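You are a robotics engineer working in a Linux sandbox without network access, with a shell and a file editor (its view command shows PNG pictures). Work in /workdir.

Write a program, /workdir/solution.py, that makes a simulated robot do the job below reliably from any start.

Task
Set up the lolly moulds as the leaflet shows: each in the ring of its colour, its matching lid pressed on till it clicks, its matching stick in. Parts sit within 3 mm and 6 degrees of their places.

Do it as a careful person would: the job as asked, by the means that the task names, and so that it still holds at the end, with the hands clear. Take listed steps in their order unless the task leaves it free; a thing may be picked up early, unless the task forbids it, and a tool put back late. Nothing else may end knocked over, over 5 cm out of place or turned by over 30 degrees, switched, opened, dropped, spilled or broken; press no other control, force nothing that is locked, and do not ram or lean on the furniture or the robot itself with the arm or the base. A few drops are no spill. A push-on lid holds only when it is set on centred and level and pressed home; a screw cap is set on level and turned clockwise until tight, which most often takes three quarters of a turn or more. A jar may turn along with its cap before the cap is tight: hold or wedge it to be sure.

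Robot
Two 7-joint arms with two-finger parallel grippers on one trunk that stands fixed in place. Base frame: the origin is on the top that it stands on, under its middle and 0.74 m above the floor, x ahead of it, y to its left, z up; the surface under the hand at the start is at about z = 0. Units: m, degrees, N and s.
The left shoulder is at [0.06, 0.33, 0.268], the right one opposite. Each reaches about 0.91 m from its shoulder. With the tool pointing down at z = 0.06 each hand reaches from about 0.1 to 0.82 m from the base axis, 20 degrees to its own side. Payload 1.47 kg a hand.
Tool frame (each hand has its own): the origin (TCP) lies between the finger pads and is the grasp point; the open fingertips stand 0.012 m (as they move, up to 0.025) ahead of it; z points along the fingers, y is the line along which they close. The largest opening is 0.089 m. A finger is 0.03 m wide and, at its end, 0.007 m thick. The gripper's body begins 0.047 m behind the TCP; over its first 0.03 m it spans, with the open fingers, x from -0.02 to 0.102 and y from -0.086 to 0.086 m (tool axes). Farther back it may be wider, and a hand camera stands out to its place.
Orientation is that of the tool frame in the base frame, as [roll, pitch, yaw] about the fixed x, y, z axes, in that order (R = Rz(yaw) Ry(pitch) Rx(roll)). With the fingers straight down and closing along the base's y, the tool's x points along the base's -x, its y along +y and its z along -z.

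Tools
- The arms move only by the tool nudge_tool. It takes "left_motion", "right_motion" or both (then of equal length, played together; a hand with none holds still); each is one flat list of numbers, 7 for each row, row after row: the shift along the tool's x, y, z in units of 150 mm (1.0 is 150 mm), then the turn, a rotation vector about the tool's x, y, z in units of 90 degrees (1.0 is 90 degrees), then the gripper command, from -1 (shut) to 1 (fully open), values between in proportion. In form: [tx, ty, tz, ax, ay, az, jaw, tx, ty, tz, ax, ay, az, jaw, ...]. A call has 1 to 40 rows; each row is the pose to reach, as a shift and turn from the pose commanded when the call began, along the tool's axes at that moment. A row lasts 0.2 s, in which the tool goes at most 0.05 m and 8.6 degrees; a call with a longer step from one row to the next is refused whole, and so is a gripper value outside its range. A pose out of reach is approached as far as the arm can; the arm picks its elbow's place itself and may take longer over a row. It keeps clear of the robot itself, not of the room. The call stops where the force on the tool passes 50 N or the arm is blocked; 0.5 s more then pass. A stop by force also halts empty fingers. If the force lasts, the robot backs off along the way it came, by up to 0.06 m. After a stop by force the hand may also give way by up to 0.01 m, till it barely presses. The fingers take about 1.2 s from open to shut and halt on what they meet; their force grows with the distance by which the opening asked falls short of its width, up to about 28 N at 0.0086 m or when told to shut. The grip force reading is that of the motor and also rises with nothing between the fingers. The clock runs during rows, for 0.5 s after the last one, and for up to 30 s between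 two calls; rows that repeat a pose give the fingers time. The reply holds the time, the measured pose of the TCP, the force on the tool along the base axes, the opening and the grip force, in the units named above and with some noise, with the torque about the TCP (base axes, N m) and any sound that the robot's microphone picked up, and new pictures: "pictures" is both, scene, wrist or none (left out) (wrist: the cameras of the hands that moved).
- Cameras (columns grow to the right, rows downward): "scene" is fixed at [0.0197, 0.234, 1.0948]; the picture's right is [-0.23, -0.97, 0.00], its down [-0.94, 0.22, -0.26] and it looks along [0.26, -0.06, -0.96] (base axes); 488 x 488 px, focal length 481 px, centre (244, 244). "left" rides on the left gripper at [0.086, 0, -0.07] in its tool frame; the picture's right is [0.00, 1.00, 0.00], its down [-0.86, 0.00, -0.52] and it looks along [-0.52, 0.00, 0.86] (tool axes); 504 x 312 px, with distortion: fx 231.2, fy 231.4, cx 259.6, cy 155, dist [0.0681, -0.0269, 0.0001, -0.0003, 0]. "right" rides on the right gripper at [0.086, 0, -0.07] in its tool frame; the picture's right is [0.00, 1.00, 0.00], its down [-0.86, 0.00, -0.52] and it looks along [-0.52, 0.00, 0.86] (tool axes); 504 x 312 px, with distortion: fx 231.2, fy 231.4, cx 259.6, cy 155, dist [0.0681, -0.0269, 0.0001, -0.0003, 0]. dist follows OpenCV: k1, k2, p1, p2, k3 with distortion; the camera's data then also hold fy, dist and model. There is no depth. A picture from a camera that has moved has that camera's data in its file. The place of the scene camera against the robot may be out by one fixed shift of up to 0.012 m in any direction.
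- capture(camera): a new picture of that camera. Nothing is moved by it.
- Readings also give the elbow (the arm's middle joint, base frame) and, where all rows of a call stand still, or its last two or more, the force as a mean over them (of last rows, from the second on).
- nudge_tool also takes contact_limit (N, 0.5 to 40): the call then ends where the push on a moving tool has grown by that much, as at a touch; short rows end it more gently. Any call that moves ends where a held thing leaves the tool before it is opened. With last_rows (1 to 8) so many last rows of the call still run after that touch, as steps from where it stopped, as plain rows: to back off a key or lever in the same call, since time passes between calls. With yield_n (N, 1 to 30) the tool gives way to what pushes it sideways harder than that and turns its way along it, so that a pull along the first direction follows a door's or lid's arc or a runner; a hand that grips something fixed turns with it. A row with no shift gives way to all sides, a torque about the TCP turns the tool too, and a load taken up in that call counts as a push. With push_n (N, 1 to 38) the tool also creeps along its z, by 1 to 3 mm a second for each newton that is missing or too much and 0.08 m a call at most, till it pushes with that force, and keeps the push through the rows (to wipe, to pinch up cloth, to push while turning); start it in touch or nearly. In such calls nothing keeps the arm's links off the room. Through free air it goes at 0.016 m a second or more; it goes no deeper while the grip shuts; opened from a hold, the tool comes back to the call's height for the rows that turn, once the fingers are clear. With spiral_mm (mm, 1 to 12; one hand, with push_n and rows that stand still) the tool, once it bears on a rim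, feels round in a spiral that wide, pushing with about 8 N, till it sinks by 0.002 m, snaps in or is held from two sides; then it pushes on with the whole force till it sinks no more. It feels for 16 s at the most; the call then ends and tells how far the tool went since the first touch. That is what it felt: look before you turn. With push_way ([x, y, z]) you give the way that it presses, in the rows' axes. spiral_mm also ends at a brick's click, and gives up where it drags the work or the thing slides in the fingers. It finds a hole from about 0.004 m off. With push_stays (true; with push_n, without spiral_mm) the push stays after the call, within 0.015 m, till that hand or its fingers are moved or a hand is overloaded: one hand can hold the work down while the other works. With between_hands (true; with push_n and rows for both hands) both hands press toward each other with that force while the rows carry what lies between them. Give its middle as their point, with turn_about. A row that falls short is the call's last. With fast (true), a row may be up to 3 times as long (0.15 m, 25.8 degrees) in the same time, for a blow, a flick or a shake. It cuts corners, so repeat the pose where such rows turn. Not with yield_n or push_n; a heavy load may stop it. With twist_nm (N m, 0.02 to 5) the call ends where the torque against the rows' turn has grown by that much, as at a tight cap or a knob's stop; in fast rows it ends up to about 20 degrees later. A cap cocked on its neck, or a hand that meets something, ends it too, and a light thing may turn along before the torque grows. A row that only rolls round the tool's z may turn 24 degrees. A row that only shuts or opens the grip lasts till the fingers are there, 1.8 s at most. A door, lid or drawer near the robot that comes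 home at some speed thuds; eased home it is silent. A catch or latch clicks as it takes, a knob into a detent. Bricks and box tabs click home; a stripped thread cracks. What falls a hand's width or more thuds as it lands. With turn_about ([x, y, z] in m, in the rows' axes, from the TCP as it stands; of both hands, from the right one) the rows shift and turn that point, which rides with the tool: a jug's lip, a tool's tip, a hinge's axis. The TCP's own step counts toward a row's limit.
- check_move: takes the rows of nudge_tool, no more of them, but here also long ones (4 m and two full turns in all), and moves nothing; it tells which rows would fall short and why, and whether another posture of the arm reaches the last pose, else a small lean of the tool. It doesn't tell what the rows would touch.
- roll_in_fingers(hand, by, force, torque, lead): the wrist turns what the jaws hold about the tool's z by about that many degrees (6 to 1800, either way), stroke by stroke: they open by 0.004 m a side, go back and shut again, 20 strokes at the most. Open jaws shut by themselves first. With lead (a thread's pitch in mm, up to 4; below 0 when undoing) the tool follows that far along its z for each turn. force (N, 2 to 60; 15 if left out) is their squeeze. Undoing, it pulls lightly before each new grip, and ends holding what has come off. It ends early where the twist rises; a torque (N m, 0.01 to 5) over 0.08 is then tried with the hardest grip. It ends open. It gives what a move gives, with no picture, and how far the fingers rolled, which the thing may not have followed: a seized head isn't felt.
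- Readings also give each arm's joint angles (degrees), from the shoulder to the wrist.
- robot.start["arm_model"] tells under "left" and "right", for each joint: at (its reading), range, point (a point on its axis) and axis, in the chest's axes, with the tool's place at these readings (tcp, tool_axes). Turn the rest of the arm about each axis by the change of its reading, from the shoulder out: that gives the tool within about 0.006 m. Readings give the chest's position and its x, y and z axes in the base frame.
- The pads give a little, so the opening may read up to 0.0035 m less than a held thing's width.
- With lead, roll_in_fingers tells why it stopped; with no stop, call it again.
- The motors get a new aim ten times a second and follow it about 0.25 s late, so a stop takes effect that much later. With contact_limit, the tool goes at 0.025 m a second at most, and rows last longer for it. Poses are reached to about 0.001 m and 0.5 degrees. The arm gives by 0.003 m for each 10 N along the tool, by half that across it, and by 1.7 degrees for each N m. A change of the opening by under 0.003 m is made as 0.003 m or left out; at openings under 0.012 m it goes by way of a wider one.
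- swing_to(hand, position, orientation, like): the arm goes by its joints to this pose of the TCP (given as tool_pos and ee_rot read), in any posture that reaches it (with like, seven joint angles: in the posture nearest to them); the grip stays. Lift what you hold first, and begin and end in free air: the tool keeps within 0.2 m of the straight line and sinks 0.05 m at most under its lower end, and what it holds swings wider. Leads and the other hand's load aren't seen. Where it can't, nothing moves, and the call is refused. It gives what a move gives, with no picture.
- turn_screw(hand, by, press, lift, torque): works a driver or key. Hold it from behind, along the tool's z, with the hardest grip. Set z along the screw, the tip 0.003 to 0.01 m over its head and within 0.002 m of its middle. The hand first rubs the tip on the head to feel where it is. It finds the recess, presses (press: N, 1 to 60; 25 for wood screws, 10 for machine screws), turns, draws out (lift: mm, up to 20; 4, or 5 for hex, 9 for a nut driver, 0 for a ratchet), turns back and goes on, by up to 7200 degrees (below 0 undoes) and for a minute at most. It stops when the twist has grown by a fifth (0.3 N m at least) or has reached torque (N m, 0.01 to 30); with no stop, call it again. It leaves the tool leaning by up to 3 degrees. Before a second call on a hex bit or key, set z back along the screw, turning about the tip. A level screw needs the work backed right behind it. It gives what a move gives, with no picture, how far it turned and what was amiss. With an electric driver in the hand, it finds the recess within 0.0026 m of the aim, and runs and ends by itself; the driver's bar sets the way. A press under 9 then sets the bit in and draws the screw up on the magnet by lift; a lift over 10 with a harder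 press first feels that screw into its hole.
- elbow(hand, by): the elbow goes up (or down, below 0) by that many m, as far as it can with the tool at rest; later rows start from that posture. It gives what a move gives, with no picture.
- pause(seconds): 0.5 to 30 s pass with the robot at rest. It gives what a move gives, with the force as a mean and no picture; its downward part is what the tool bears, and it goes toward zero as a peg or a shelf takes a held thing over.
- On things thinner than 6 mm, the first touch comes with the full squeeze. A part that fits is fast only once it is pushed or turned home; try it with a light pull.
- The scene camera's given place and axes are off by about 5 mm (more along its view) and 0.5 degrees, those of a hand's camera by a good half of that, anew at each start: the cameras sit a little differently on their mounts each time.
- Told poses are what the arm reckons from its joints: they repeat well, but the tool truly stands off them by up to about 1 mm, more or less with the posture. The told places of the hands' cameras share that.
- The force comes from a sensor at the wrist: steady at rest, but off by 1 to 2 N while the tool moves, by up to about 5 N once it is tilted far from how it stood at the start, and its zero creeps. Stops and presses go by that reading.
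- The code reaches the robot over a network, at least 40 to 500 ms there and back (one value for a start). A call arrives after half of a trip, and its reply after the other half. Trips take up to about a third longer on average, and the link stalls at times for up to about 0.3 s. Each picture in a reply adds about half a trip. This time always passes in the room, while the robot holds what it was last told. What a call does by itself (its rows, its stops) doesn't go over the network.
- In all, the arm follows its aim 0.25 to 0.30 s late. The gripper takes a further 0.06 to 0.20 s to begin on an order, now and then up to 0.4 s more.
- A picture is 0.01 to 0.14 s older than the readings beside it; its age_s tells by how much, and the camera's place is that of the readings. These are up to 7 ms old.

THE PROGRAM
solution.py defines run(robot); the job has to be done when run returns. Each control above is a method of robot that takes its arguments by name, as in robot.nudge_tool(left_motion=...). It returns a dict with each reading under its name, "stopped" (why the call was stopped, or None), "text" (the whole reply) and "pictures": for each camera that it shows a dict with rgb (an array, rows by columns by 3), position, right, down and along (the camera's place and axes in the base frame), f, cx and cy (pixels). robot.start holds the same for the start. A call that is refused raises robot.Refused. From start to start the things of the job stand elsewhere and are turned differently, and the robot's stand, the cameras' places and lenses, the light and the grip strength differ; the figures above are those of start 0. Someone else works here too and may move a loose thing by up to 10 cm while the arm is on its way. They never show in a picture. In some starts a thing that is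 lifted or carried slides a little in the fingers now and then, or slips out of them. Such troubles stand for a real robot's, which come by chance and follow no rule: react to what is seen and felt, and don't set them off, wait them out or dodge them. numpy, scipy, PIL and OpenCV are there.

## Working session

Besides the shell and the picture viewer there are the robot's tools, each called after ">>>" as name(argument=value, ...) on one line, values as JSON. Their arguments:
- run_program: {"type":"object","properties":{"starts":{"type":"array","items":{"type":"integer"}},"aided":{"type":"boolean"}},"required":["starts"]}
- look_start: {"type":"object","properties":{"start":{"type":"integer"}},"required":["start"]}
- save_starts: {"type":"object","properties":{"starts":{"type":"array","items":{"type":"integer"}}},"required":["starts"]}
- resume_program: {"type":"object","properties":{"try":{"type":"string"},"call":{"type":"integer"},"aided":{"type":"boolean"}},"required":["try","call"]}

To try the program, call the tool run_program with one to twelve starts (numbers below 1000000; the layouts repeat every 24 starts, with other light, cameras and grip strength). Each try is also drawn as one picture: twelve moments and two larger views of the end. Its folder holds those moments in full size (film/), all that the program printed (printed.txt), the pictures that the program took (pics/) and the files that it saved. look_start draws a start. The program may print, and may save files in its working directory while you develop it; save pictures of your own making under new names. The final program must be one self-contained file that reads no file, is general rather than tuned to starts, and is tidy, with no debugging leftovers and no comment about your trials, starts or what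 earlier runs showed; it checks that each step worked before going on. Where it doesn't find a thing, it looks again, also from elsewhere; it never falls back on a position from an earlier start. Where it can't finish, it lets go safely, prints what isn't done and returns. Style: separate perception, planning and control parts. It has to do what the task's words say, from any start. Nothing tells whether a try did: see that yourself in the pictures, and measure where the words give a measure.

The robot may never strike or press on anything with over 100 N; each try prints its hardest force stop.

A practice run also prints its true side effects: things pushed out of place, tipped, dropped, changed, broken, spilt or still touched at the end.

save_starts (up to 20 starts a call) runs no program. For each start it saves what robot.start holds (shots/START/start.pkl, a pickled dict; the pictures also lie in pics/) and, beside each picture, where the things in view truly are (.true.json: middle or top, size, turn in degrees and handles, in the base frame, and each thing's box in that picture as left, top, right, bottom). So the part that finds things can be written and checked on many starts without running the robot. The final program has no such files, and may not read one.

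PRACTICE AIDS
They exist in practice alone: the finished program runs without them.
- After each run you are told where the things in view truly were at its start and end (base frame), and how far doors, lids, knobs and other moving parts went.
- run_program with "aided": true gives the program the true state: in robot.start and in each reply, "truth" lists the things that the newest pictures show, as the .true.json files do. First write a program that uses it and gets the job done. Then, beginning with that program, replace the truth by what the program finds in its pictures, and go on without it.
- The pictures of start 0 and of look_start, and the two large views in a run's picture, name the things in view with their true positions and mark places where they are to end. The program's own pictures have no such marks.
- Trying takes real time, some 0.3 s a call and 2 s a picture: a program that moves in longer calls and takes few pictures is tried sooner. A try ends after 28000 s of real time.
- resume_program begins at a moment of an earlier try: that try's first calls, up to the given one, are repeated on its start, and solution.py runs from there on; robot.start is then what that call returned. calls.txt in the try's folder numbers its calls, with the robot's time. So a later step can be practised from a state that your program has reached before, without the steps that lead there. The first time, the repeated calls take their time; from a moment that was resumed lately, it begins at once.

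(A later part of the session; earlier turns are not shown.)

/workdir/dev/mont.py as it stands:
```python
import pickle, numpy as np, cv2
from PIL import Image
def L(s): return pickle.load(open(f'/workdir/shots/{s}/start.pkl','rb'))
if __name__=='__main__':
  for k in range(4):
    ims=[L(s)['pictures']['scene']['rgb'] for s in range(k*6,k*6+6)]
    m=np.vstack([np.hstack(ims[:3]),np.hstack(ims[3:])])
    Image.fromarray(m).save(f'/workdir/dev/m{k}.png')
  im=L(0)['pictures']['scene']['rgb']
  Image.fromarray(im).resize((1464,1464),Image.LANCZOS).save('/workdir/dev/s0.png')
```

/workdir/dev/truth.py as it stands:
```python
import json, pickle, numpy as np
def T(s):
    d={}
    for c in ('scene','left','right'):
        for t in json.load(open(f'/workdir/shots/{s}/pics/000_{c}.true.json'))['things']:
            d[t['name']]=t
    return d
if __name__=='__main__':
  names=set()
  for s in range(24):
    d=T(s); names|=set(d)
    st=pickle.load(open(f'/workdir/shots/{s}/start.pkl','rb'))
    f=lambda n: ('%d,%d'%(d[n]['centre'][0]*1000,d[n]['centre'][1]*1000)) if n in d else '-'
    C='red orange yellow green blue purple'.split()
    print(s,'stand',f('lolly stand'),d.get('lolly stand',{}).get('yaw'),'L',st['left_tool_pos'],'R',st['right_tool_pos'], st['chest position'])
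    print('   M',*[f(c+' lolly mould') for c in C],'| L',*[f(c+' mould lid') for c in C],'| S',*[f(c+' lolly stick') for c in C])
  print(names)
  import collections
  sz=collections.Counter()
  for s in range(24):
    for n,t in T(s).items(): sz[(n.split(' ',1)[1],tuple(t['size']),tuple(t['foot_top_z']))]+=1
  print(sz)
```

```bash
cd /workdir; python3 - <<'E'
import sys; sys.path.insert(0,'dev')
from truth import T
for s in range(24):
    d=T(s)
    for n in ('stick holder','lolly leaflet'):
        if n in d: print(s,d[n], d['red lolly stick'])
E
cat > solution.py <<'E'
import numpy as np, pickle, time
from scipy.spatial.transform import Rotation as Ro
def Rd(yaw=0, tilt=0):
    return Ro.from_euler('z',yaw,degrees=True).as_matrix()@np.diag([-1.,1,-1])@Ro.from_euler('y',tilt,degrees=True).as_matrix()
class B:
    def __init__(s,r): s.r=r; s.last=r.start; s.log=[]
    def pose(s,h): return np.array(s.last[h+'_tool_pos']), Ro.from_euler('xyz',s.last[h+'_ee_rot'],degrees=True).as_matrix()
    def go(s,h,p,R,jaw=1,pic=None,**k):
        p0,R0=s.pose(h); d=R0.T@(np.array(p)-p0); rv=Ro.from_matrix(R0.T@R).as_rotvec(degrees=True)
        n=int(max(np.linalg.norm(d)/0.04,np.linalg.norm(rv)/8))+1
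        rows=[]
        for i in range(1,n+1): rows+=list(d*i/n/0.15)+list(rv*i/n/90)+[jaw]
        rows+=rows[-7:]
        a={h+'_motion':[float(x) for x in rows]}
        if pic: a['pictures']=pic
        s.last=s.r.nudge_tool(**a,**k); s.log.append(s.last)
        print(h,np.round(p,4),s.last[h+'_tool_pos'],s.last[h+'_ee_rot'],s.last[h+'_joint angles'],s.last['stopped'],s.last['time'])
        return s.last
def run(robot):
    b=B(robot)
    print([x for x in dir(robot) if not x.startswith('_')])
    b.go('right',[0.263,-0.275,0.25],Rd())
    print(b.last['text'])
    b.go('right',[0.263,-0.275,0.06],Rd(),pic='wrist')
    print(b.last['text'])
    b.go('right',[0.263,-0.275,0.012+0.003],Rd(),pic='wrist')
    b.go('right',[0.263,-0.275,0.06],Rd())
    b.go('right',[0.263,-0.275,0.06],Rd(90),pic='wrist')
    b.go('right',[0.30,-0.275,0.06],Rd(0,25),pic='wrist')
    b.go('right',[0.30,-0.275,0.2],Rd(0))
    b.go('right',[0.395,-0.095,0.2],Rd(0),pic='wrist')
    b.go('right',[0.395,-0.095,0.14],Rd(0),pic='wrist')
    b.go('right',[0.35,-0.05,0.14],Rd(0,-25),pic='wrist')
    b.go('right',[0.33,-0.05,0.07],Rd(0,-25),pic='wrist')
    b.go('right',[0.33,-0.05,0.2],Rd(0))
    b.go('right',[0.26,0.19,0.2],Rd(0),pic='wrist')
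    b.go('right',[0.26,0.19,0.09],Rd(0),pic='wrist')
    b.go('right',[0.26,0.19,0.12],Rd(0,30),pic='wrist')
    b.go('right',[0.416,0.27,0.15],Rd(0),pic='wrist')
    b.go('right',[0.416,0.27,0.10],Rd(0),pic='wrist')
    b.go('right',[0.416,0.27,0.2],Rd(0))
    b.go('right',[0.45,0.35,0.22],Rd(0,-20),pic='wrist')
    r=robot.check_move(right_motion=[1.0,0,0,0,0,0,1, 2.0,0,0,0,0,0,1, 2.6,-2,1,0,0,0,1])
    print(r)
    pickle.dump(b.log,open('log.pkl','wb'))
E
```

```text
12 {'name': 'stick holder', 'centre': [0.392, -0.124, 0.04], 'size': [0.244, 0.06, 0.08], 'yaw': -94.0, 'tilt': 0, 'foot_top_z': [0.0, 0.08], 'box': [325, 40, 520, 104]} {'name': 'red lolly stick', 'centre': [0.391, -0.143, 0.064], 'size': [0.02, 0.02, 0.099], 'yaw': -94.0, 'tilt': 0, 'foot_top_z': [0.014, 0.113], 'box': [431, 75, 468, 100]}
15 {'name': 'lolly leaflet', 'centre': [0.644, 0.117, 0.133], 'size': [0.42, 0.193, 0.265], 'yaw': -91.0, 'tilt': 0, 'foot_top_z': [0.0, 0.265], 'box': [459, 251, 520, 317]} {'name': 'red lolly stick', 'centre': [0.395, -0.219, 0.064], 'size': [0.02, 0.02, 0.099], 'yaw': -90.0, 'tilt': 0, 'foot_top_z': [0.014, 0.113], 'box': [467, 202, 520, 251]}
```

>>> run_program(starts=[0], aided=true)

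```text
start 0: the program ran to its end; ended at 34 s after 20 calls; force stops 0; side effects: none; picture: runs/003_start0/film.png
truly, at the start (base frame, m): lolly stand middle [0.26, 0.19, 0.021], turned -90.0 degrees; red lolly mould middle [0.416, 0.27, 0.038], turned 172.0 degrees; red lolly stick middle [0.395, -0.019, 0.064], turned -90.0 degrees; orange lolly mould middle [0.458, 0.464, 0.038], turned 90.0 degrees; orange lolly stick middle [0.395, 0.095, 0.064], turned -90.0 degrees; yellow lolly mould middle [0.182, 0.42, 0.038], turned 169.0 degrees; yellow lolly stick middle [0.395, -0.057, 0.064], turned -90.0 degrees; green lolly mould middle [0.469, 0.146, 0.038], turned 57.0 degrees; green lolly stick middle [0.395, -0.095, 0.064], turned -90.0 degrees; blue lolly mould middle [0.264, 0.354, 0.038], turned 23.0 degrees; blue lolly stick middle [0.395, 0.057, 0.064], turned -90.0 degrees; purple lolly mould middle [0.474, 0.35, 0.038], turned 179.0 degrees; purple lolly stick middle [0.395, 0.019, 0.064], turned -90.0 degrees; red mould lid middle [0.263, -0.275, 0.012], turned 49.0 degrees; orange mould lid middle [0.486, 0.018, 0.012], turned 37.0 degrees; yellow mould lid middle [0.151, -0.001, 0.012], turned 118.0 degrees
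truly, at the end (base frame, m): lolly stand middle [0.26, 0.19, 0.021], turned -90.0 degrees; red lolly mould middle [0.416, 0.27, 0.038], turned 172.0 degrees; orange lolly mould middle [0.458, 0.464, 0.038], turned 90.0 degrees; orange lolly stick middle [0.395, 0.095, 0.064], turned -90.0 degrees; yellow lolly mould middle [0.182, 0.42, 0.038], turned 169.0 degrees; green lolly mould middle [0.469, 0.146, 0.038], turned 57.0 degrees; blue lolly mould middle [0.264, 0.354, 0.038], turned 23.0 degrees; blue lolly stick middle [0.395, 0.057, 0.064], turned -90.0 degrees; purple lolly mould middle [0.474, 0.35, 0.038], turned 179.0 degrees; purple lolly stick middle [0.395, 0.019, 0.064], turned -90.0 degrees; orange mould lid middle [0.486, 0.018, 0.012], turned 37.0 degrees; yellow mould lid middle [0.151, -0.001, 0.012], turned 118.0 degrees; green mould lid middle [0.276, 0.01, 0.012], turned 154.0 degrees; blue mould lid middle [0.091, 0.104, 0.012], turned -79.0 degrees; purple mould lid middle [0.528, -0.137, 0.012], turned 66.0 degrees; lolly leaflet middle [0.64, 0.371, 0.133], turned -89.0 degrees
w 2: the arm would meet the other arm; short by 0.153 m and 0.0 degrees; no clear posture reaches the last pose from here)', 'truth': [{'name': 'lolly stand', 'centre': [0.26, 0.19, 0.021], 'size': [0.212, 0.144, 0.041], 'yaw': -90.0, 'tilt': 0, 'foot_top_z': [0.0, 0.041]}, {'name': 'red lolly mould', 'centre': [0.416, 0.27, 0.038], 'size': [0.042, 0.042, 0.075], 'yaw': 172.0, 'tilt': 0, 'foot_top_z': [0.0, 0.075]}, {'name': 'red lolly stick', 'centre': [0.395, -0.019, 0.064], 'size': [0.02, 0.02, 0.099], 'yaw': -90.0, 'tilt': 0, 'foot_top_z': [0.014, 0.113]}, {'name': 'orange lolly mould', 'centre': [0.458, 0.464, 0.038], 'size': [0.042, 0.042, 0.075], 'yaw': 90.0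, 'tilt': 0, 'foot_top_z': [0.0, 0.075]}, {'name': 'orange lolly stick', 'centre': [0.395, 0.095, 0.064], 'size': [0.02, 0.02, 0.099], 'yaw': -90.0, 'tilt': 0, 'foot_top_z': [0.014, 0.113]}, {'name': 'yellow lolly mould', 'centre': [0.182, 0.42, 0.038], 'size': [0.042, 0.042, 0.075], 'yaw': 169.0, 'tilt': 0, 'foot_top_z': [0.0, 0.075]}, {'name': 'yellow lolly stick', 'centre': [0.395, -0.057, 0.064], 'size': [0.02, 0.02, 0.099], 'yaw': -90.0, 'tilt': 0, 'foot_top_z': [0.014, 0.113]}, {'name': 'green lolly mould', 'centre': [0.469, 0.146, 0.038], 'size': [0.042, 0.042, 0.075], 'yaw': 57.0, 'tilt': 0, 'foot_top_z': [0.0, 0.075]}, {'name': 'green lolly stick', 'centre': [0.395, -0.095, 0.064], 'size': [0.02, 0.02, 0.099], 'yaw': -90.0, 'tilt': 0, 'foot_top_z': [0.014, 0.113]}, {'name': 'blue lolly mould', 'centre': [0.264, 0.354, 0.038], 'size': [0.042, 0.042, 0.075], 'yaw': 23.0, 'tilt': 0, 'foot_top_z': [0.0, 0.075]}, {'name': 'blue lolly stick', 'centre': [0.395, 0.057, 0.064], 'size': [0.02, 0.02, 0.099], 'yaw': -90.0, 'tilt': 0, 'foot_top_z': [0.014, 0.113]}, {'name': 'purple lolly mould', 'centre': [0.474, 0.35, 0.038], 'size': [0.042, 0.042, 0.075], 'yaw': 179.0, 'tilt': 0, 'foot_top_z': [0.0, 0.075]}, {'name': 'purple lolly stick', 'centre': [0.395, 0.019, 0.064], 'size': [0.02, 0.02, 0.099], 'yaw': -90.0, 'tilt': 0, 'foot_top_z': [0.014, 0.113]}, {'name': 'red mould lid', 'centre': [0.263, -0.275, 0.012], 'size': [0.05, 0.048, 0.024], 'yaw': 49.0, 'tilt': 0, 'foot_top_z': [0.0, 0.024]}, {'name': 'orange mould lid', 'centre': [0.486, 0.018, 0.012], 'size': [0.05, 0.048, 0.024], 'yaw': 37.0, 'tilt': 0, 'foot_top_z': [0.0, 0.024]}, {'name': 'yellow mould lid', 'centre': [0.151, -0.001, 0.012], 'size': [0.05, 0.048, 0.024], 'yaw': 118.0, 'tilt': 0, 'foot_top_z': [0.0,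 0.024]}], 'pictures': {}}
```

```bash
cd /workdir/runs/003_start0; ls . pics film; cut -c1-900 printed.txt | head -70; cat calls.txt | cut -c1-200 | head -5
```

```text
.:
calls.txt
film
film.png
log.pkl
pics
printed.txt
solution.py

film:
00_0s.png
01_7s.png
02_7s.png
03_14s.png
04_14s.png
05_19s.png
06_19s.png
07_24s.png
08_24s.png
09_30s.png
10_30s.png
11_34s.png

pics:
000_left.json
000_left.png
000_right.json
000_right.png
000_scene.json
000_scene.png
002_right.json
002_right.png
003_right.json
003_right.png
006_right.json
006_right.png
007_right.json
007_right.png
010_right.json
010_right.png
011_right.json
011_right.png
012_right.json
012_right.png
014_right.json
014_right.png
016_right.json
016_right.png
018_right.json
018_right.png
019_right.json
019_right.png
020_right.json
020_right.png
022_right.json
022_right.png
024_right.json
024_right.png
['Refused', 'start']
right [ 0.263 -0.275  0.25 ] [0.3334, -0.148, 0.2706] [-179.7, 0.2, -179.5] [27.9, -29.4, 4.9, 137.2, 2.2, 72.1, -149.0] stopped in row 5 (right hand): the arm was blocked (forearm on something outside); the commanded pose is now the measured one 2.3
time: 2.3
left_tool_pos: [0.2917, 0.6566, 0.2684]
left_ee_rot: [-180.0, 0.0, -180.0]
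left_ft_force: [0.1, 0.1, -0.3]
left_moment: [-0.02, 0.01, -0.01]
left_gripper_width: 0.0888
left_finger_force: 0.2
left_joint angles: [-34.9, -15.4, -17.8, 125.4, -5.0, 69.4, 129.6]
left_elbow: [0.0269, 0.326, 0.564]
right_tool_pos: [0.3334, -0.148, 0.2706]
right_ee_rot: [-179.7, 0.2, -179.5]
right_ft_force: [0.2, 0.0, 0.2]
right_moment: [-0.01, 0.04, 0.0]
right_gripper_width: 0.0888
right_finger_force: 0.1
right_joint angles: [27.9, -29.4, 4.9, 137.2, 2.2, 72.1, -149.0]
right_elbow: [-0.029, -0.372, 0.549]
right joints allow a turn about the tool's z of: [360.0, -30.0]
the right forearm leant on something, up to 51 N
chest position: [-0.0002, -0.0, 0.268]
chest axes: [[1.0, 0.0, 0.0], [0.0, 1.0, 0.0], [0.0, 0.0, 1.0]]
hardest press of base, trunk or arm so far: 44 N
stops so far: 1
stopped in row 5 (right hand): the arm was blocked (forearm on something outside); the commanded pose is now the measured one
right [ 0.263 -0.275  0.06 ] [0.3197, -0.1723, 0.2289] [-179.4, -0.1, -179.3] [23.8, -33.2, 6.8, 146.5, 3.5, 66.9, -152.6] stopped in row 3 (right hand): the arm was blocked; the commanded pose is now the measured one 4.3
time: 4.3
left_tool_pos: [0.2917, 0.6565, 0.2684]
left_ee_rot: [-180.0, 0.0, -180.0]
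left_ft_force: [0.2, 0.1, -0.1]
left_moment: [-0.02, 0.04, 0.0]
left_gripper_width: 0.0888
left_finger_force: 0.1
left_joint angles: [-34.9, -15.4, -17.8, 125.4, -5.0, 69.4, 129.6]
left_elbow: [0.0261, 0.3259, 0.564]
right_tool_pos: [0.3197, -0.1723, 0.2289]
right_ee_rot: [-179.4, -0.1, -179.3]
right_ft_force: [0.1, 0.1, 0.0]
right_moment: [-0.02, 0.01, 0.0]
right_gripper_width: 0.0888
right_finger_force: 0.0
right_joint angles: [23.8, -33.2, 6.8, 146.5, 3.5, 66.9, -152.6]
right_elbow: [-0.0489, -0.3709, 0.5419]
right joints allow a turn about the tool's z of: [340.0, -100.0]
the right forearm leant on something, up to 29 N
chest position: [-0.0002, -0.0, 0.268]
chest axes: [[1.0, 0.0, 0.0], [0.0, 1.0, 0.0], [0.0, 0.0, 1.0]]
hardest press of base, trunk or arm so far: 44 N
stops so far: 2
stopped in row 3 (right hand): the arm was blocked; the commanded pose is now the measured one
right [ 0.263 -0.275  0.015] [0.2631, -0.2749, 0.0145] [179.9, -0.1, 179.8] [17.0, -19.3, -3.3, 180.8, -3.2, 18.5, -162.9] None 6.6
right [ 0.263 -0.275  0.06 ] [0.263, -0.2752, 0.0603] [-180.0, 0.0, -179.8] [15.9, -36.8, -1.3, 179.8, -1.3, 37.0, -164.3] None 7.9
right [ 0.263 -0.275  0.06 ] [0.2631, -0.2765, 0.0602] [-179.8, -0.1, -175.7] [13.7, -36.8, 1.9, 179.8, 1.5, 37.1, -170.3] stopped in row 3 (right hand): the arm was blocked (forearm on something outside); the commanded pose is now the measured one 9.8
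right [ 0.3   -0.275  0.06 ] [0.2998, -0.2746, 0.0598] [179.9, -24.9, -179.9] [16.5, -4.2, -6.8, 152.0, 4.3, 56.8, -173.4] None 11.5
right [ 0.3   -0.275  0.2  ] [0.2991, -0.2746, 0.1813] [-179.0, -3.3, -179.9] [11.9, -41.6, 1.3, 159.1, 0.7, 65.8, -167.7] stopped in row 5 (right hand): the arm was blocked (forearm on something outside); the commanded pose is now the measured one 13.9
right [ 0.395 -0.095  0.2  ] [0.3957, -0.0944, 0.2001] [-180.0, 0.2, 180.0] [19.7, -10.0, 14.8, 132.2, 2.9, 57.3, -147.2] None 16.0
right [ 0.395 -0.095  0.14 ] [0.3947, -0.0951, 0.14] [-179.9, 0.0, 179.9] [19.8, -4.6, 15.2, 137.5, 1.6, 47.0, -146.1] None 17.3
right [ 0.35 -0.05  0.14] [0.3495, -0.0504, 0.14] [-180.0, 24.8, -179.8] [17.9, -15.8, 32.2, 153.1, -24.2, 26.2, -109.5] None 19.0
right [ 0.33 -0.05  0.07] [0.3302, -0.0496, 0.0706] [179.8, 24.9, -180.0] [5.0, -3.6, 43.7, 154.0, -54.7, 19.6, -80.4] None 20.4
right [ 0.33 -0.05  0.2 ] [0.329, -0.0499, 0.2004] [179.7, 0.3, 179.9] [24.1, -15.0, 20.9, 136.4, 6.3, 57.4, -138.9] None 22.2
right [0.26 0.19 0.2 ] [0.2608, 0.1897, 0.1979] [-179.7, 0.1, 179.8] [40.1, 21.3, 33.6, 98.3, -13.1, 64.6, -102.1] None 24.4
right [0.26 0.19 0.09] [0.2587, 0.1896, 0.0898] [-180.0, -0.5, -179.8] [41.4, 29.6, 31.1, 105.6, -18.8, 50.2, -98.8] None 25.9
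right [0.26 0.19 0.12] [0.2608, 0.1902, 0.1203] [-179.8, -29.9, 180.0] [29.3, 41.7, 39.7, 88.3, 1.5, 71.4, -116.4] None 27.6
right [0.416 0.27  0.15 ] [0.4163, 0.2699, 0.1507] [179.9, 0.0, -179.9] [48.4, 57.2, 25.7, 46.5, -21.7, 79.7, -113.1] None 29.6
right [0.416 0.27  0.1  ] [0.4155, 0.2695, 0.1002] [180.0, -0.1, 179.6] [47.2, 58.5, 25.3, 52.9, -22.4, 72.7, -111.5] None 30.9
right [0.416 0.27  0.2  ] [0.4156, 0.27, 0.1998] [179.8, 0.1, -179.9] [51.6, 59.3, 25.1, 33.7, -21.4, 89.4, -114.8] None 32.4
right [0.45 0.35 0.22] [0.4181, 0.2773, 0.2012] [-180.0, 2.4, -179.8] [56.6, 63.2, 16.0, 25.0, -16.4, 91.6, -117.0] None 33.5
{'stopped': None, 'text': 'right hand would fall short: row 2, 3 (row 2: the arm would meet the other arm; short by 0.153 m and 0.0 degrees; no clear posture reaches the last pose from here)', 'right hand would fall short': 'row 2, 3 (row 2: the arm would meet the other arm; short by 0.153 m and 0.0 degrees; no clear posture reaches the last pose from here)', 'truth': [{'name': 'lolly stand', 'centre': [0.26, 0.19, 0.021], 'size': [0.212, 0.144, 0.041], 'yaw': -90.0, 'tilt': 0, 'foot_top_z': [0.0, 0.041]}, {'name': 'red lolly mould', 'centre': [0.416, 0.27, 0.038], 'size': [0.042, 0.042, 0.075], 'yaw': 172.0, 'tilt': 0, 'foot_top_z': [0.0, 0.075]}, {'name': 'red lolly stick', 'centre': [0.395, -0.019, 0.064], 'size': [0.02, 0.02, 0.099], 'yaw': -90.0, 'tilt': 0, 'foot_top_z': [0.014, 0.113]}, {'name': 'orange lolly mould', 'centre': [0.458, 0.464, 0.038], 'size': [0.042, 0.042, 0.075], '
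1 2.3 s nudge_tool
2 4.3 s nudge_tool
3 6.6 s nudge_tool
4 7.9 s nudge_tool
5 9.8 s nudge_tool
```

View /workdir/runs/003_start0/film.png

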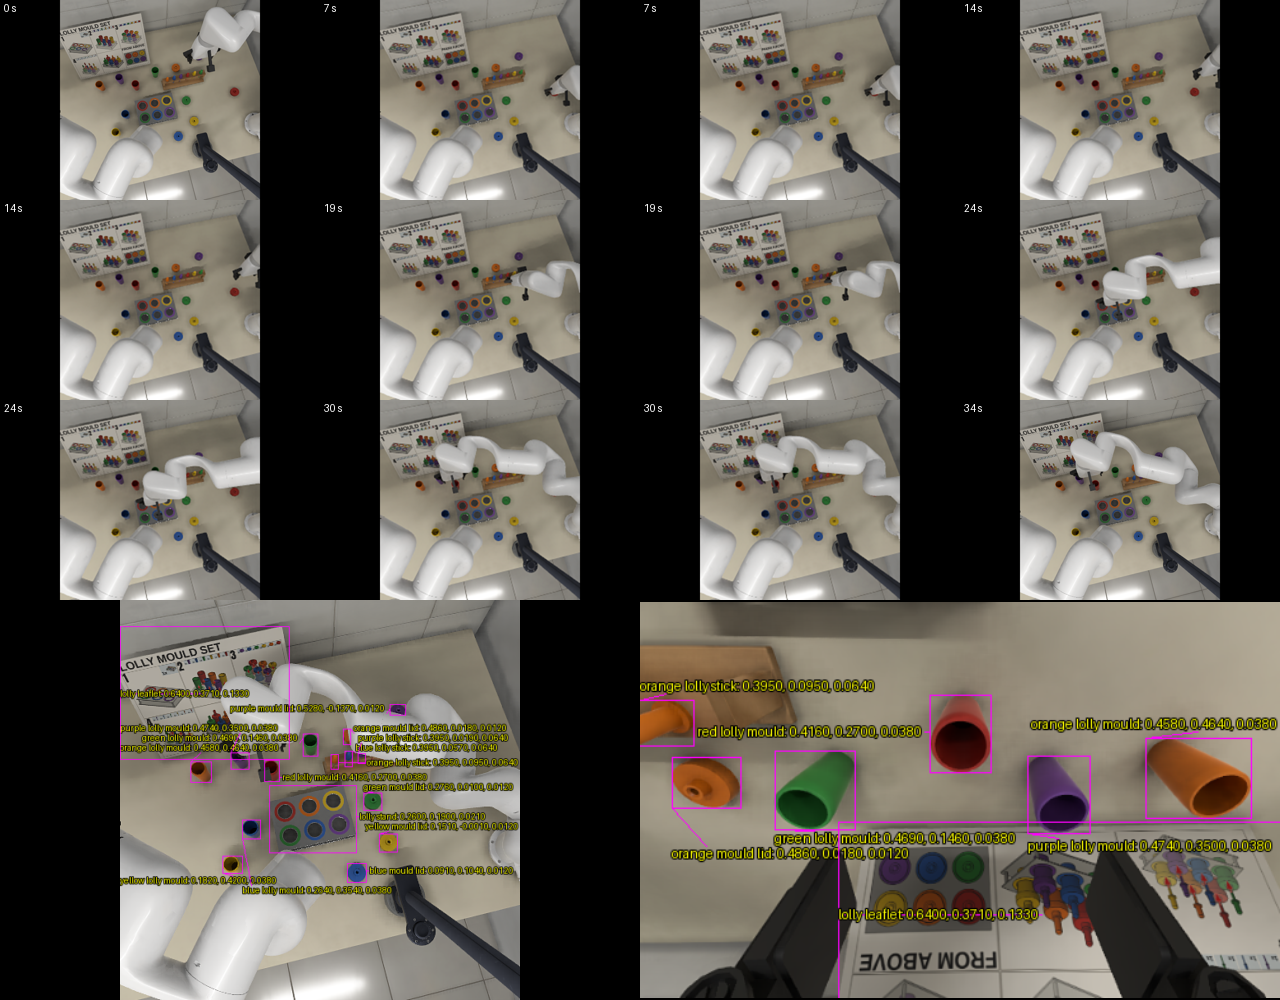

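```bash
cd /workdir; cat > dev/grid.py <<'E'
import sys, numpy as np
from PIL import Image, ImageDraw
def grid(files,out,cols=3,scale=1.0):
    ims=[Image.open(f).convert('RGB') for f in files]
    w=int(max(i.width for i in ims)*scale); h=int(max(i.height for i in ims)*scale)
    rows=(len(ims)+cols-1)//cols
    m=Image.new('RGB',(w*cols,h*rows))
    for k,(i,f) in enumerate(zip(ims,files)):
        i=i.resize((int(i.width*scale),int(i.height*scale)),Image.LANCZOS)
        ImageDraw.Draw(i).text((3,3),f.split('/')[-1],fill=(255,0,255))
        m.paste(i,((k%cols)*w,(k//cols)*h))
    m.save(out)
if __name__=='__main__':
    grid(sys.argv[4:],sys.argv[1],int(sys.argv[2]),float(sys.argv[3]))
E
python3 dev/grid.py dev/g.png 3 1 $(ls runs/003_start0/pics/0*_right.png | tail -n +2)
```

```text
(no output)
```

View /workdir/dev/g.png

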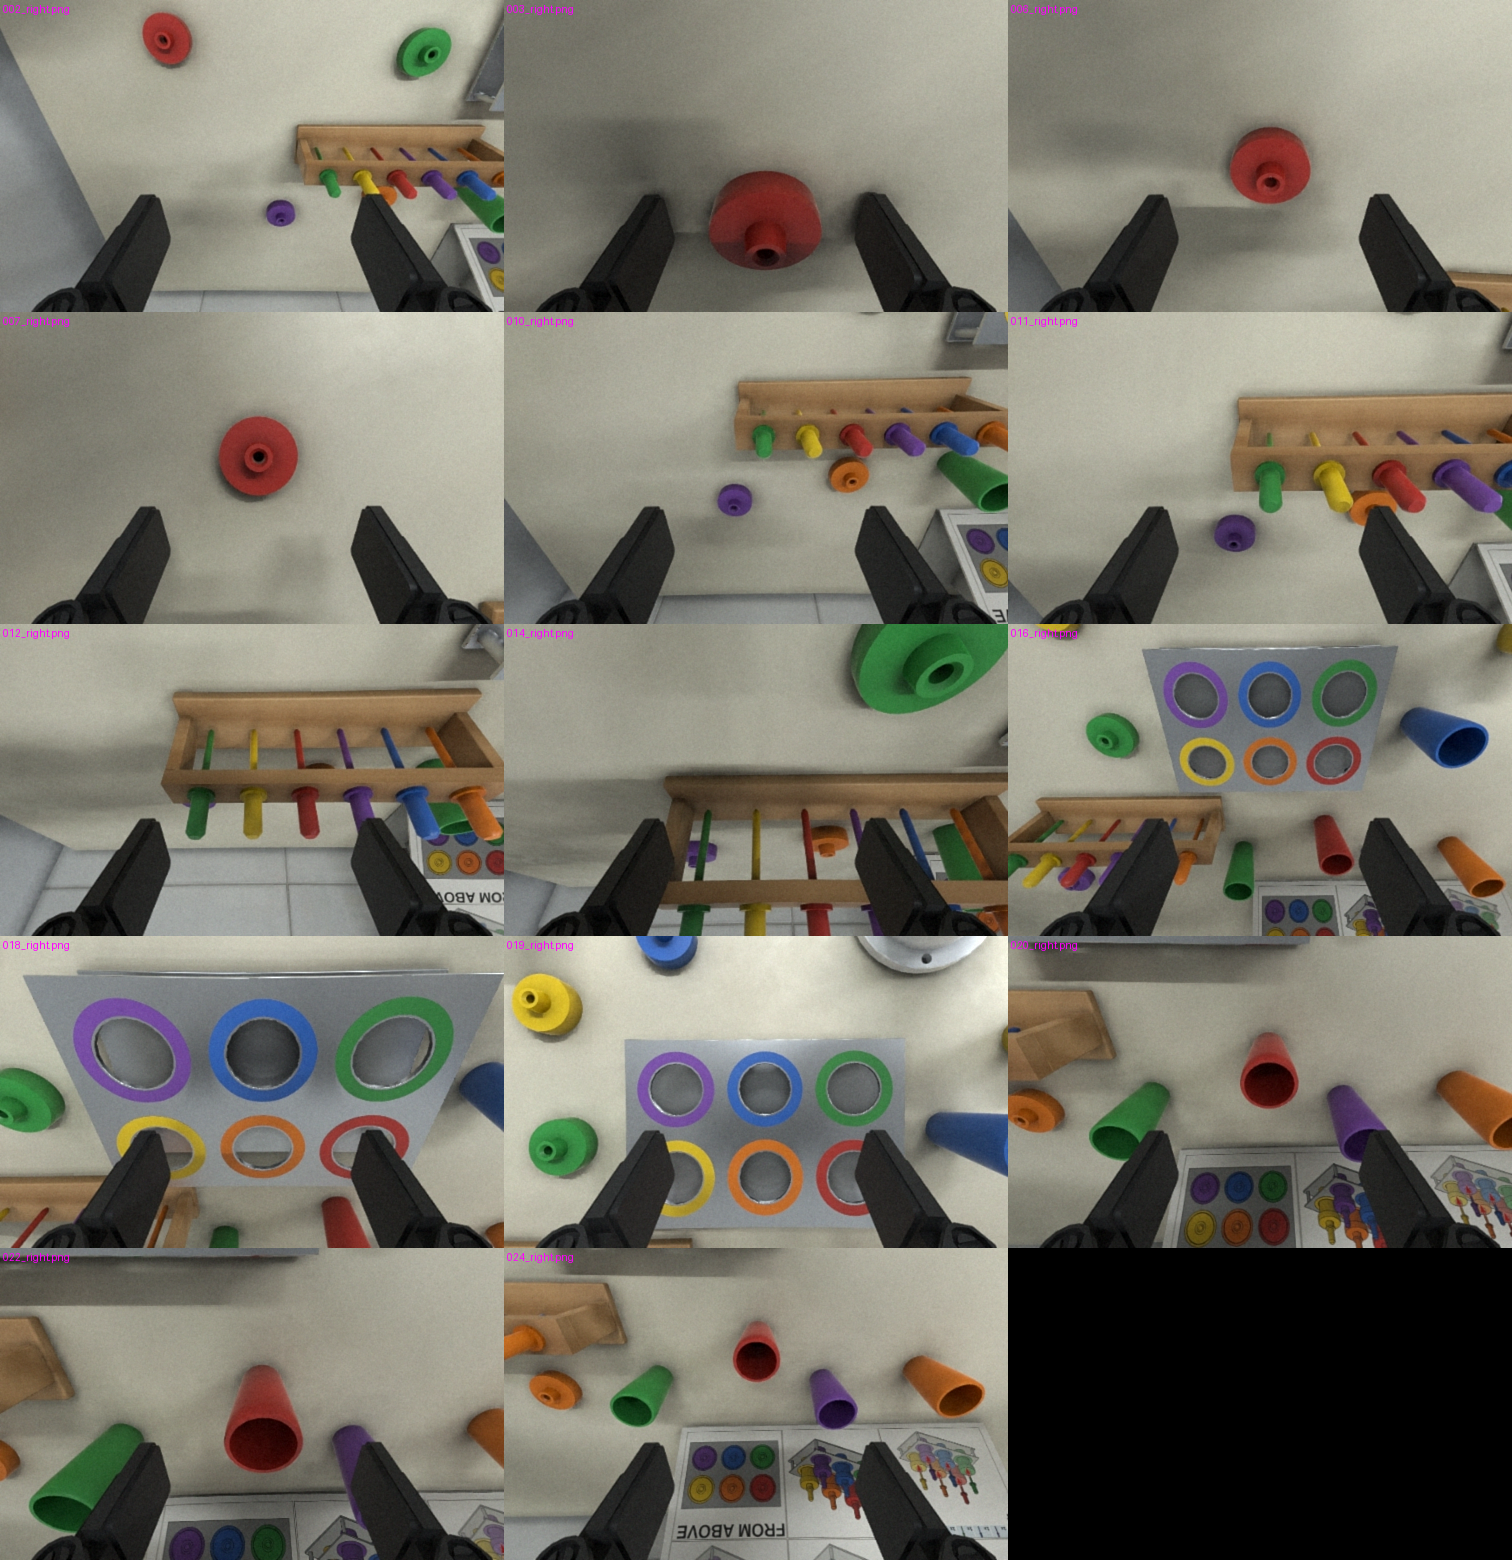

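```bash
cd /workdir; cat > dev/cam.py <<'E'
import numpy as np, cv2, pickle
from scipy.spatial.transform import Rotation as Ro
class Cam:
    def __init__(s,p):
        s.p=np.array(p['position'],float); s.R=np.array([p['right'],p['down'],p['along']],float)
        u,_,v=np.linalg.svd(s.R); s.R=u@v
        s.K=np.array([[p['f'],0,p['cx']],[0,p.get('fy',p['f']),p['cy']],[0,0,1]]); s.d=np.array(p.get('dist',[0]*5),float); s.rgb=p.get('rgb')
    def proj(s,P):
        X=(np.atleast_2d(P)-s.p)@s.R.T
        return cv2.projectPoints(X,np.zeros(3),np.zeros(3),s.K,s.d)[0][:,0]
    def ray(s,uv):
        n=cv2.undistortPoints(np.array(uv,float).reshape(-1,1,2),s.K,s.d)[:,0]
        return np.c_[n,np.ones(len(n))]@s.R
    def hit(s,uv,z):
        r=s.ray(uv); return s.p+r*((z-s.p[2])/r[:,2])[:,None]
E
python3 - <<'E'
import sys; sys.path.insert(0,'/workdir/dev')
from cam import *
from PIL import Image
log=pickle.load(open('/workdir/runs/003_start0/log.pkl','rb'))
P=[l['pictures']['right'] for l in log if l['pictures']]
c=Cam(P[0]); print(c.hit([[0,25],[50,128],[100,230]],0), c.hit([[150,290],[400,291]],0))
for s in range(24):
    d=pickle.load(open(f'/workdir/shots/{s}/start.pkl','rb'))
    print(s,{k:(v['rgb'].shape[:2],v['f'],v.get('fy'),v['cx'],v['cy'],v.get('dist'),v.get('model')) for k,v in d['pictures'].items() if k!='scene'} if s<6 else '', d['left_joint angles'], d['right_joint angles'])
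ims=[P[1]['rgb'][150:290,180:340],P[3]['rgb'][80:220,180:340],P[6]['rgb'][90:230,170:330],P[7]['rgb'][172:312,170:330],P[12]['rgb'][100:240,180:340],P[9]['rgb'][40:180,180:340]]
ims=[cv2.resize(i,None,fx=3,fy=3,interpolation=cv2.INTER_CUBIC) for i in ims]
Image.fromarray(np.vstack([np.hstack(ims[:3]),np.hstack(ims[3:])])).save('/workdir/dev/g.png')
E
```

```text
[[ 0.2510826  -0.46000155  0.        ]
 [ 0.37484257 -0.46029872  0.        ]
 [ 0.57735836 -0.46049685  0.        ]] [[ 7.69456198e-01 -4.12558033e-01  0.00000000e+00]
 [ 7.54424443e-01  1.40579236e-01 -5.55111512e-17]]
0 {'right': ((312, 504), 231.2, 231.4, 259.6, 155.0, array([ 0.0681, -0.0269,  0.0001, -0.0003,  0.    ]), 'radial'), 'left': ((312, 504), 231.2, 231.4, 259.6, 155.0, array([ 0.0681, -0.0269,  0.0001, -0.0003,  0.    ]), 'radial')} [-34.9, -15.4, -17.8, 125.4, -5.0, 69.4, 129.6] [35.8, -8.6, 4.8, 115.9, 0.5, 72.7, -139.9]
1 {'right': ((312, 504), 231.2, 231.4, 259.6, 155.0, array([ 0.0681, -0.0269,  0.0001, -0.0003,  0.    ]), 'radial'), 'left': ((312, 504), 231.2, 231.4, 259.6, 155.0, array([ 0.0681, -0.0269,  0.0001, -0.0003,  0.    ]), 'radial')} [31.0, 11.2, 11.5, 89.1, -2.3, 80.0, -137.3] [-53.2, -43.7, 26.8, 129.1, 18.2, 91.3, 147.3]
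2 {'right': ((312, 504), 231.2, 231.4, 259.6, 155.0, array([ 0.0681, -0.0269,  0.0001, -0.0003,  0.    ]), 'radial'), 'left': ((312, 504), 231.2, 231.4, 259.6, 155.0, array([ 0.0681, -0.0269,  0.0001, -0.0003,  0.    ]), 'radial')} [27.8, 4.9, 9.7, 95.3, -0.8, 79.9, -142.4] [-73.4, -20.3, 49.1, 125.3, 16.3, 69.1, 147.8]
3 {'right': ((312, 504), 231.2, 231.4, 259.6, 155.0, array([ 0.0681, -0.0269,  0.0001, -0.0003,  0.    ]), 'radial'), 'left': ((312, 504), 231.2, 231.4, 259.6, 155.0, array([ 0.0681, -0.0269,  0.0001, -0.0003,  0.    ]), 'radial')} [40.1, -11.6, -13.1, 118.9, -2.7, 72.4, -152.0] [61.6, -33.3, -24.4, 125.2, -13.1, 85.8, -138.1]
4 {'right': ((312, 504), 231.2, 231.4, 259.6, 155.0, array([ 0.0681, -0.0269,  0.0001, -0.0003,  0.    ]), 'radial'), 'left': ((312, 504), 231.2, 231.4, 259.6, 155.0, array([ 0.0681, -0.0269,  0.0001, -0.0003,  0.    ]), 'radial')} [20.1, 22.1, 21.0, 85.3, -8.0, 74.2, -138.0] [-57.2, -32.2, 19.1, 123.2, 10.0, 87.6, 138.7]
5 {'right': ((312, 504), 231.2, 231.4, 259.6, 155.0, array([ 0.0681, -0.0269,  0.0001, -0.0003,  0.    ]), 'radial'), 'left': ((312, 504), 231.2, 231.4, 259.6, 155.0, array([ 0.0681, -0.0269,  0.0001, -0.0003,  0.    ]), 'radial')} [64.9, -27.7, -26.7, 125.8, -12.4, 79.5, -137.0] [82.5, -24.4, -50.5, 123.1, -19.4, 74.0, -139.9]
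6  [27.9, 4.1, 9.0, 98.8, -0.7, 77.1, -143.0] [66.3, -40.0, -54.0, 127.3, -31.8, 80.7, -154.4]
7  [73.3, -26.2, -44.7, 127.4, -19.0, 72.7, -142.6] [43.9, -14.5, -6.0, 122.5, -1.6, 71.9, -141.5]
8  [38.4, 5.2, 11.8, 98.1, -1.1, 76.7, -129.6] [-46.2, -40.8, 19.7, 129.2, 12.7, 89.8, 149.0]
9  [37.3, 2.9, 11.1, 95.6, -0.6, 81.5, -131.5] [-54.2, -24.0, 16.7, 122.2, 6.8, 81.0, 140.0]
10  [51.5, -25.9, -27.6, 125.8, -12.0, 77.8, -151.1] [46.3, -20.9, -10.7, 123.9, -3.9, 76.7, -142.8]
11  [31.2, 10.2, 10.1, 83.6, -1.8, 86.3, -138.7] [-63.0, -29.2, 38.4, 131.5, 18.5, 72.9, 146.2]
12  [40.4, -7.9, -11.9, 119.7, -1.7, 68.0, -150.7] [-54.9, -35.6, 41.7, 131.8, 23.5, 77.5, 155.7]
13  [30.0, 10.8, 11.6, 100.3, -2.3, 69.2, -137.9] [-59.0, -24.6, 27.2, 123.5, 11.2, 78.9, 143.8]
14  [76.2, -34.0, -46.9, 129.3, -24.8, 76.6, -139.3] [2.4, 20.1, 30.5, 73.8, -10.0, 88.8, -148.4]
15  [35.1, 13.1, 8.1, 80.5, -1.9, 86.5, -136.9] [-88.7, -39.1, 18.8, 142.2, 12.2, 75.7, 103.0]
16  [30.6, 11.9, 12.4, 92.1, -2.6, 76.3, -136.6] [-61.0, -25.6, 26.1, 121.5, 11.1, 82.0, 141.2]
17  [39.7, -13.0, -1.5, 118.9, -0.3, 74.2, -141.7] [61.5, -38.7, -36.2, 129.8, -21.7, 83.7, -145.6]
18  [57.5, -31.8, -32.9, 127.7, -16.9, 80.2, -148.4] [82.8, -23.5, -52.2, 126.5, -19.6, 69.6, -139.9]
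19  [42.9, 1.9, 4.7, 102.4, -0.1, 75.7, -132.4] [-54.5, -37.8, 36.9, 131.4, 22.0, 81.0, 152.6]
20  [81.1, -19.6, -49.3, 121.0, -15.4, 72.7, -141.9] [80.1, -31.4, -51.0, 130.6, -25.2, 72.1, -138.2]
21  [46.5, -12.4, -7.1, 115.6, -1.6, 76.7, -140.1] [77.2, -36.9, -48.6, 132.1, -27.7, 75.8, -137.8]
22  [78.2, -29.8, -56.8, 126.1, -25.7, 73.0, -146.8] [61.9, -21.3, -22.7, 118.6, -8.1, 81.3, -138.1]
23  [25.8, 10.8, 16.7, 84.2, -3.1, 85.4, -137.5] [-68.6, -15.3, -2.6, 120.5, -0.7, 74.7, 109.0]
```

View /workdir/dev/g.png

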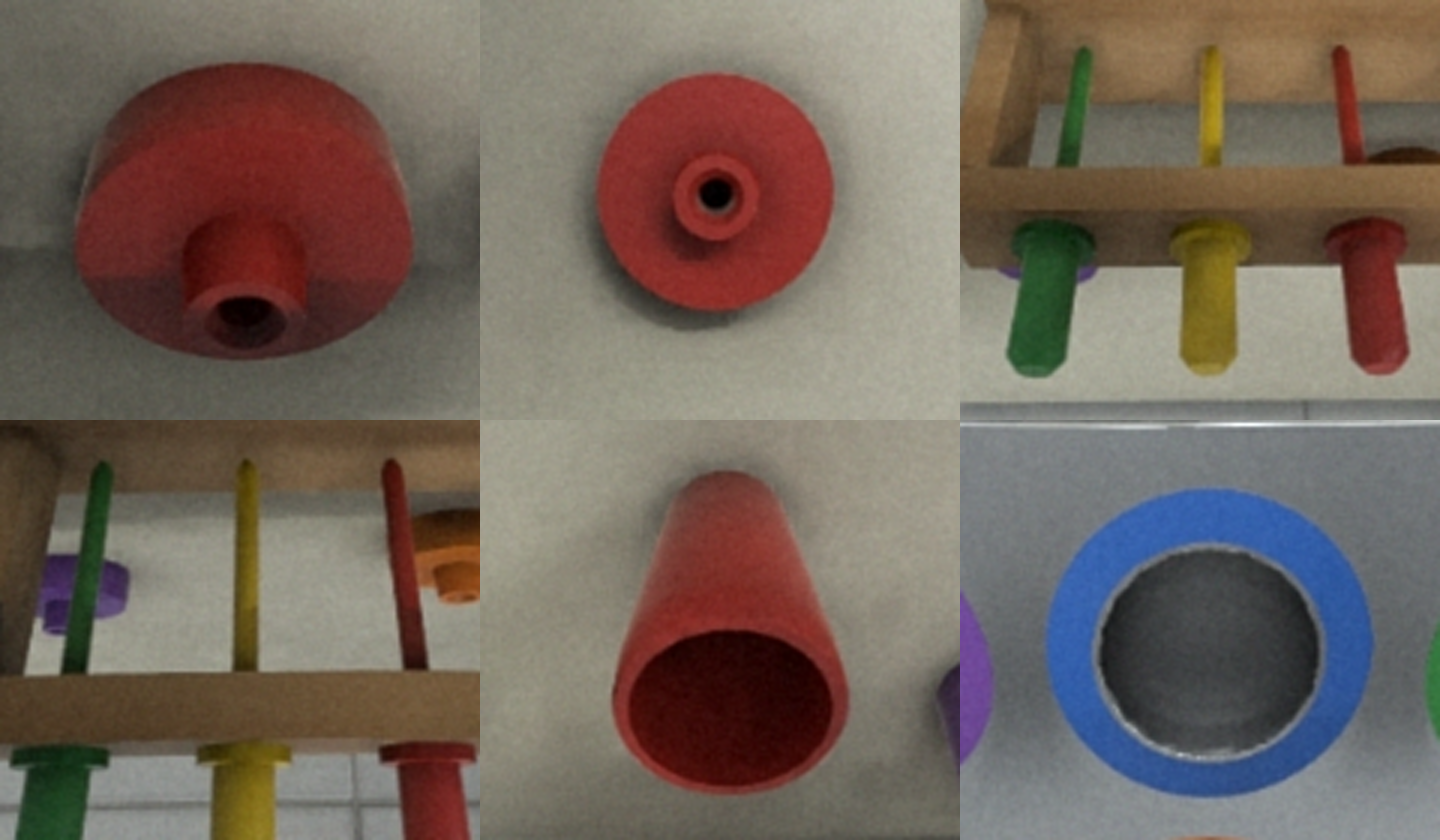

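```bash
cd /workdir; cat > dev/kin0.py <<'E'
import sys; sys.path.insert(0,'/workdir/dev')
from cam import *
from mont import L
np.set_printoptions(precision=4,suppress=True,linewidth=160)
def fk(m,q):
    R=np.eye(3); t=np.zeros(3); out=[]
    for a,p,d in zip(m['axis'],m['point'],np.radians(np.array(q)-m['at'])):
        a=np.array(a)/np.linalg.norm(a); p=np.array(p)+[0,0,0.268]
        Ri=Ro.from_rotvec(a*d).as_matrix()
        t=t+R@(p-Ri@p); R=R@Ri
        out.append((R@p+t,R@a))
    return out,R@(np.array(m['tcp'])+[0,0,.268])+t,R@np.array(m['tool_axes']).T
if __name__=='__main__':
  for s in (0,5):
    d=L(s)
    for h in ('left','right'):
        o,p,R=fk(d['arm_model'][h],np.zeros(7))
        print(h); 
        for a,b in o: print(a,b)
        print(p,R.ravel())
  log=pickle.load(open('/workdir/runs/003_start0/log.pkl','rb'))
  for l in log:
    o,p,R=fk(L(0)['arm_model']['right'],l['right_joint angles']); print((p-l['right_tool_pos'])*1000,end=' ')
E
python3 dev/kin0.py
python3 - <<'E'
import sys; sys.path.insert(0,'/workdir/dev')
from cam import *
from mont import L
from PIL import Image
ims=[]
for s in (3,7,9,10,0,4):
    c=Cam(L(s)['pictures']['scene'])
    u=c.proj([0.02,0,0.08])[0]; x0=int(np.clip(u[0]-90,0,308)); y0=int(np.clip(u[1]-100,0,308))
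    im=cv2.resize(c.rgb[y0:y0+180,x0:x0+180],None,fx=2.7,fy=2.7,interpolation=cv2.INTER_CUBIC)
    def seg(a,b,col):
        a,b=(c.proj([a,b])-[x0,y0]+.5)*2.7; cv2.line(im,tuple(map(int,a)),tuple(map(int,b)),col,1)
    for z in (0.1,0.12):
        C=[(0.075,-.025,z),(0.075,.025,z),(-0.1,.025,z),(-0.1,-.025,z)]
        for i in range(4): seg(C[i],C[(i+1)%4],(0,255,0))
    for z in (0,0.05):
        C=[(0.05*np.cos(t),0.05*np.sin(t),z) for t in np.linspace(0,6.283,17)]
        for i in range(16): seg(C[i],C[i+1],(255,255,0))
    seg((0,0,0.12),(-0.2,0,0.7),(255,0,255))
    ims.append(im)
Image.fromarray(np.vstack([np.hstack(ims[:3]),np.hstack(ims[3:])])).save('/workdir/dev/g.png')
E
```

```text
left
[0.06  0.33  0.268] [ 0.  0. -1.]
[0.06  0.33  0.268] [ 0.  1. -0.]
[0.06  0.33  0.561] [-0.0001  0.     -1.    ]
[0.1125 0.33   0.561 ] [-0.  1.  0.]
[0.035  0.33   0.9036] [-0.  0. -1.]
[0.035  0.33   0.9036] [ 0.  1. -0.]
[-0.041   0.3299  1.0006] [-0.0001  0.     -1.    ]
[-0.041   0.3299  1.1504] [-1.      0.0001  0.0001 -0.0001 -1.     -0.      0.0001 -0.      1.    ]
right
[ 0.06  -0.33   0.268] [0. 0. 1.]
[ 0.06  -0.33   0.268] [0. 1. 0.]
[ 0.06   -0.33    0.5611] [-0.0001 -0.      1.    ]
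[ 0.1124 -0.33    0.5611] [0. 1. 0.]
[ 0.035  -0.33    0.9036] [-0.     -0.0001  1.    ]
[ 0.035  -0.33    0.9036] [-0.0001  1.      0.0001]
[-0.041  -0.3301  1.0005] [-0.     -0.0001  1.    ]
[-0.0411 -0.3301  1.1503] [-1.      0.     -0.     -0.     -1.     -0.0001  0.     -0.0001  1.    ]
left
[0.06  0.33  0.268] [ 0.  0. -1.]
[0.06  0.33  0.268] [-0.0001  1.      0.    ]
[0.06  0.33  0.561] [-0.0001  0.     -1.    ]
[0.1125 0.33   0.561 ] [-0.0001  1.      0.    ]
[0.0351 0.33   0.9035] [-0.0001  0.0001 -1.    ]
[0.0351 0.33   0.9035] [-0.0001  1.      0.0001]
[-0.0409  0.3299  1.0004] [-0.0001  0.0001 -1.    ]
[-0.041   0.3299  1.1502] [-1.      0.0001  0.0001 -0.0001 -1.     -0.0001  0.0001 -0.0001  1.    ]
right
[ 0.06  -0.33   0.268] [0. 0. 1.]
[ 0.06  -0.33   0.268] [-0.0001  1.     -0.    ]
[ 0.06  -0.33   0.561] [0.0001 0.     1.    ]
[ 0.1125 -0.33    0.561 ] [-0.0001  1.     -0.    ]
[ 0.035  -0.3299  0.9035] [0.0001 0.     1.    ]
[ 0.035  -0.3299  0.9035] [-0.0001  1.     -0.    ]
[-0.0411 -0.33    1.0005] [-0.      0.0001  1.    ]
[-0.0411 -0.3299  1.1503] [-1.      0.0001 -0.     -0.0001 -1.      0.0001 -0.      0.0001  1.    ]
[-0.0551 -0.3348  0.2037] [0.0187 0.1739 0.3624] [ 0.3141 -0.2414  0.4115] [ 0.1616 -0.0651  0.1076] [-0.0338 -0.1616  0.0533] [-0.1479  0.0005  0.031 ] [0.3603 0.4024 0.4774] [-0.1799 -0.3259  0.1362] [-0.3696 -0.1495  0.167 ] [-0.407  -0.2515 -0.0522] [ 0.065  -0.201  -0.0207] [ 0.1354 -0.1469 -0.1381] [ 0.4922 -0.3894 -0.4527] [0.1549 0.2528 0.4481] [ 0.3    -0.1095 -0.0047] [-0.0826  0.0734  0.1299] [-0.228  -0.5101 -0.7576] [ 0.2766 -0.3732  0.1127] [ 0.0889 -0.2518 -0.4569] 
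```

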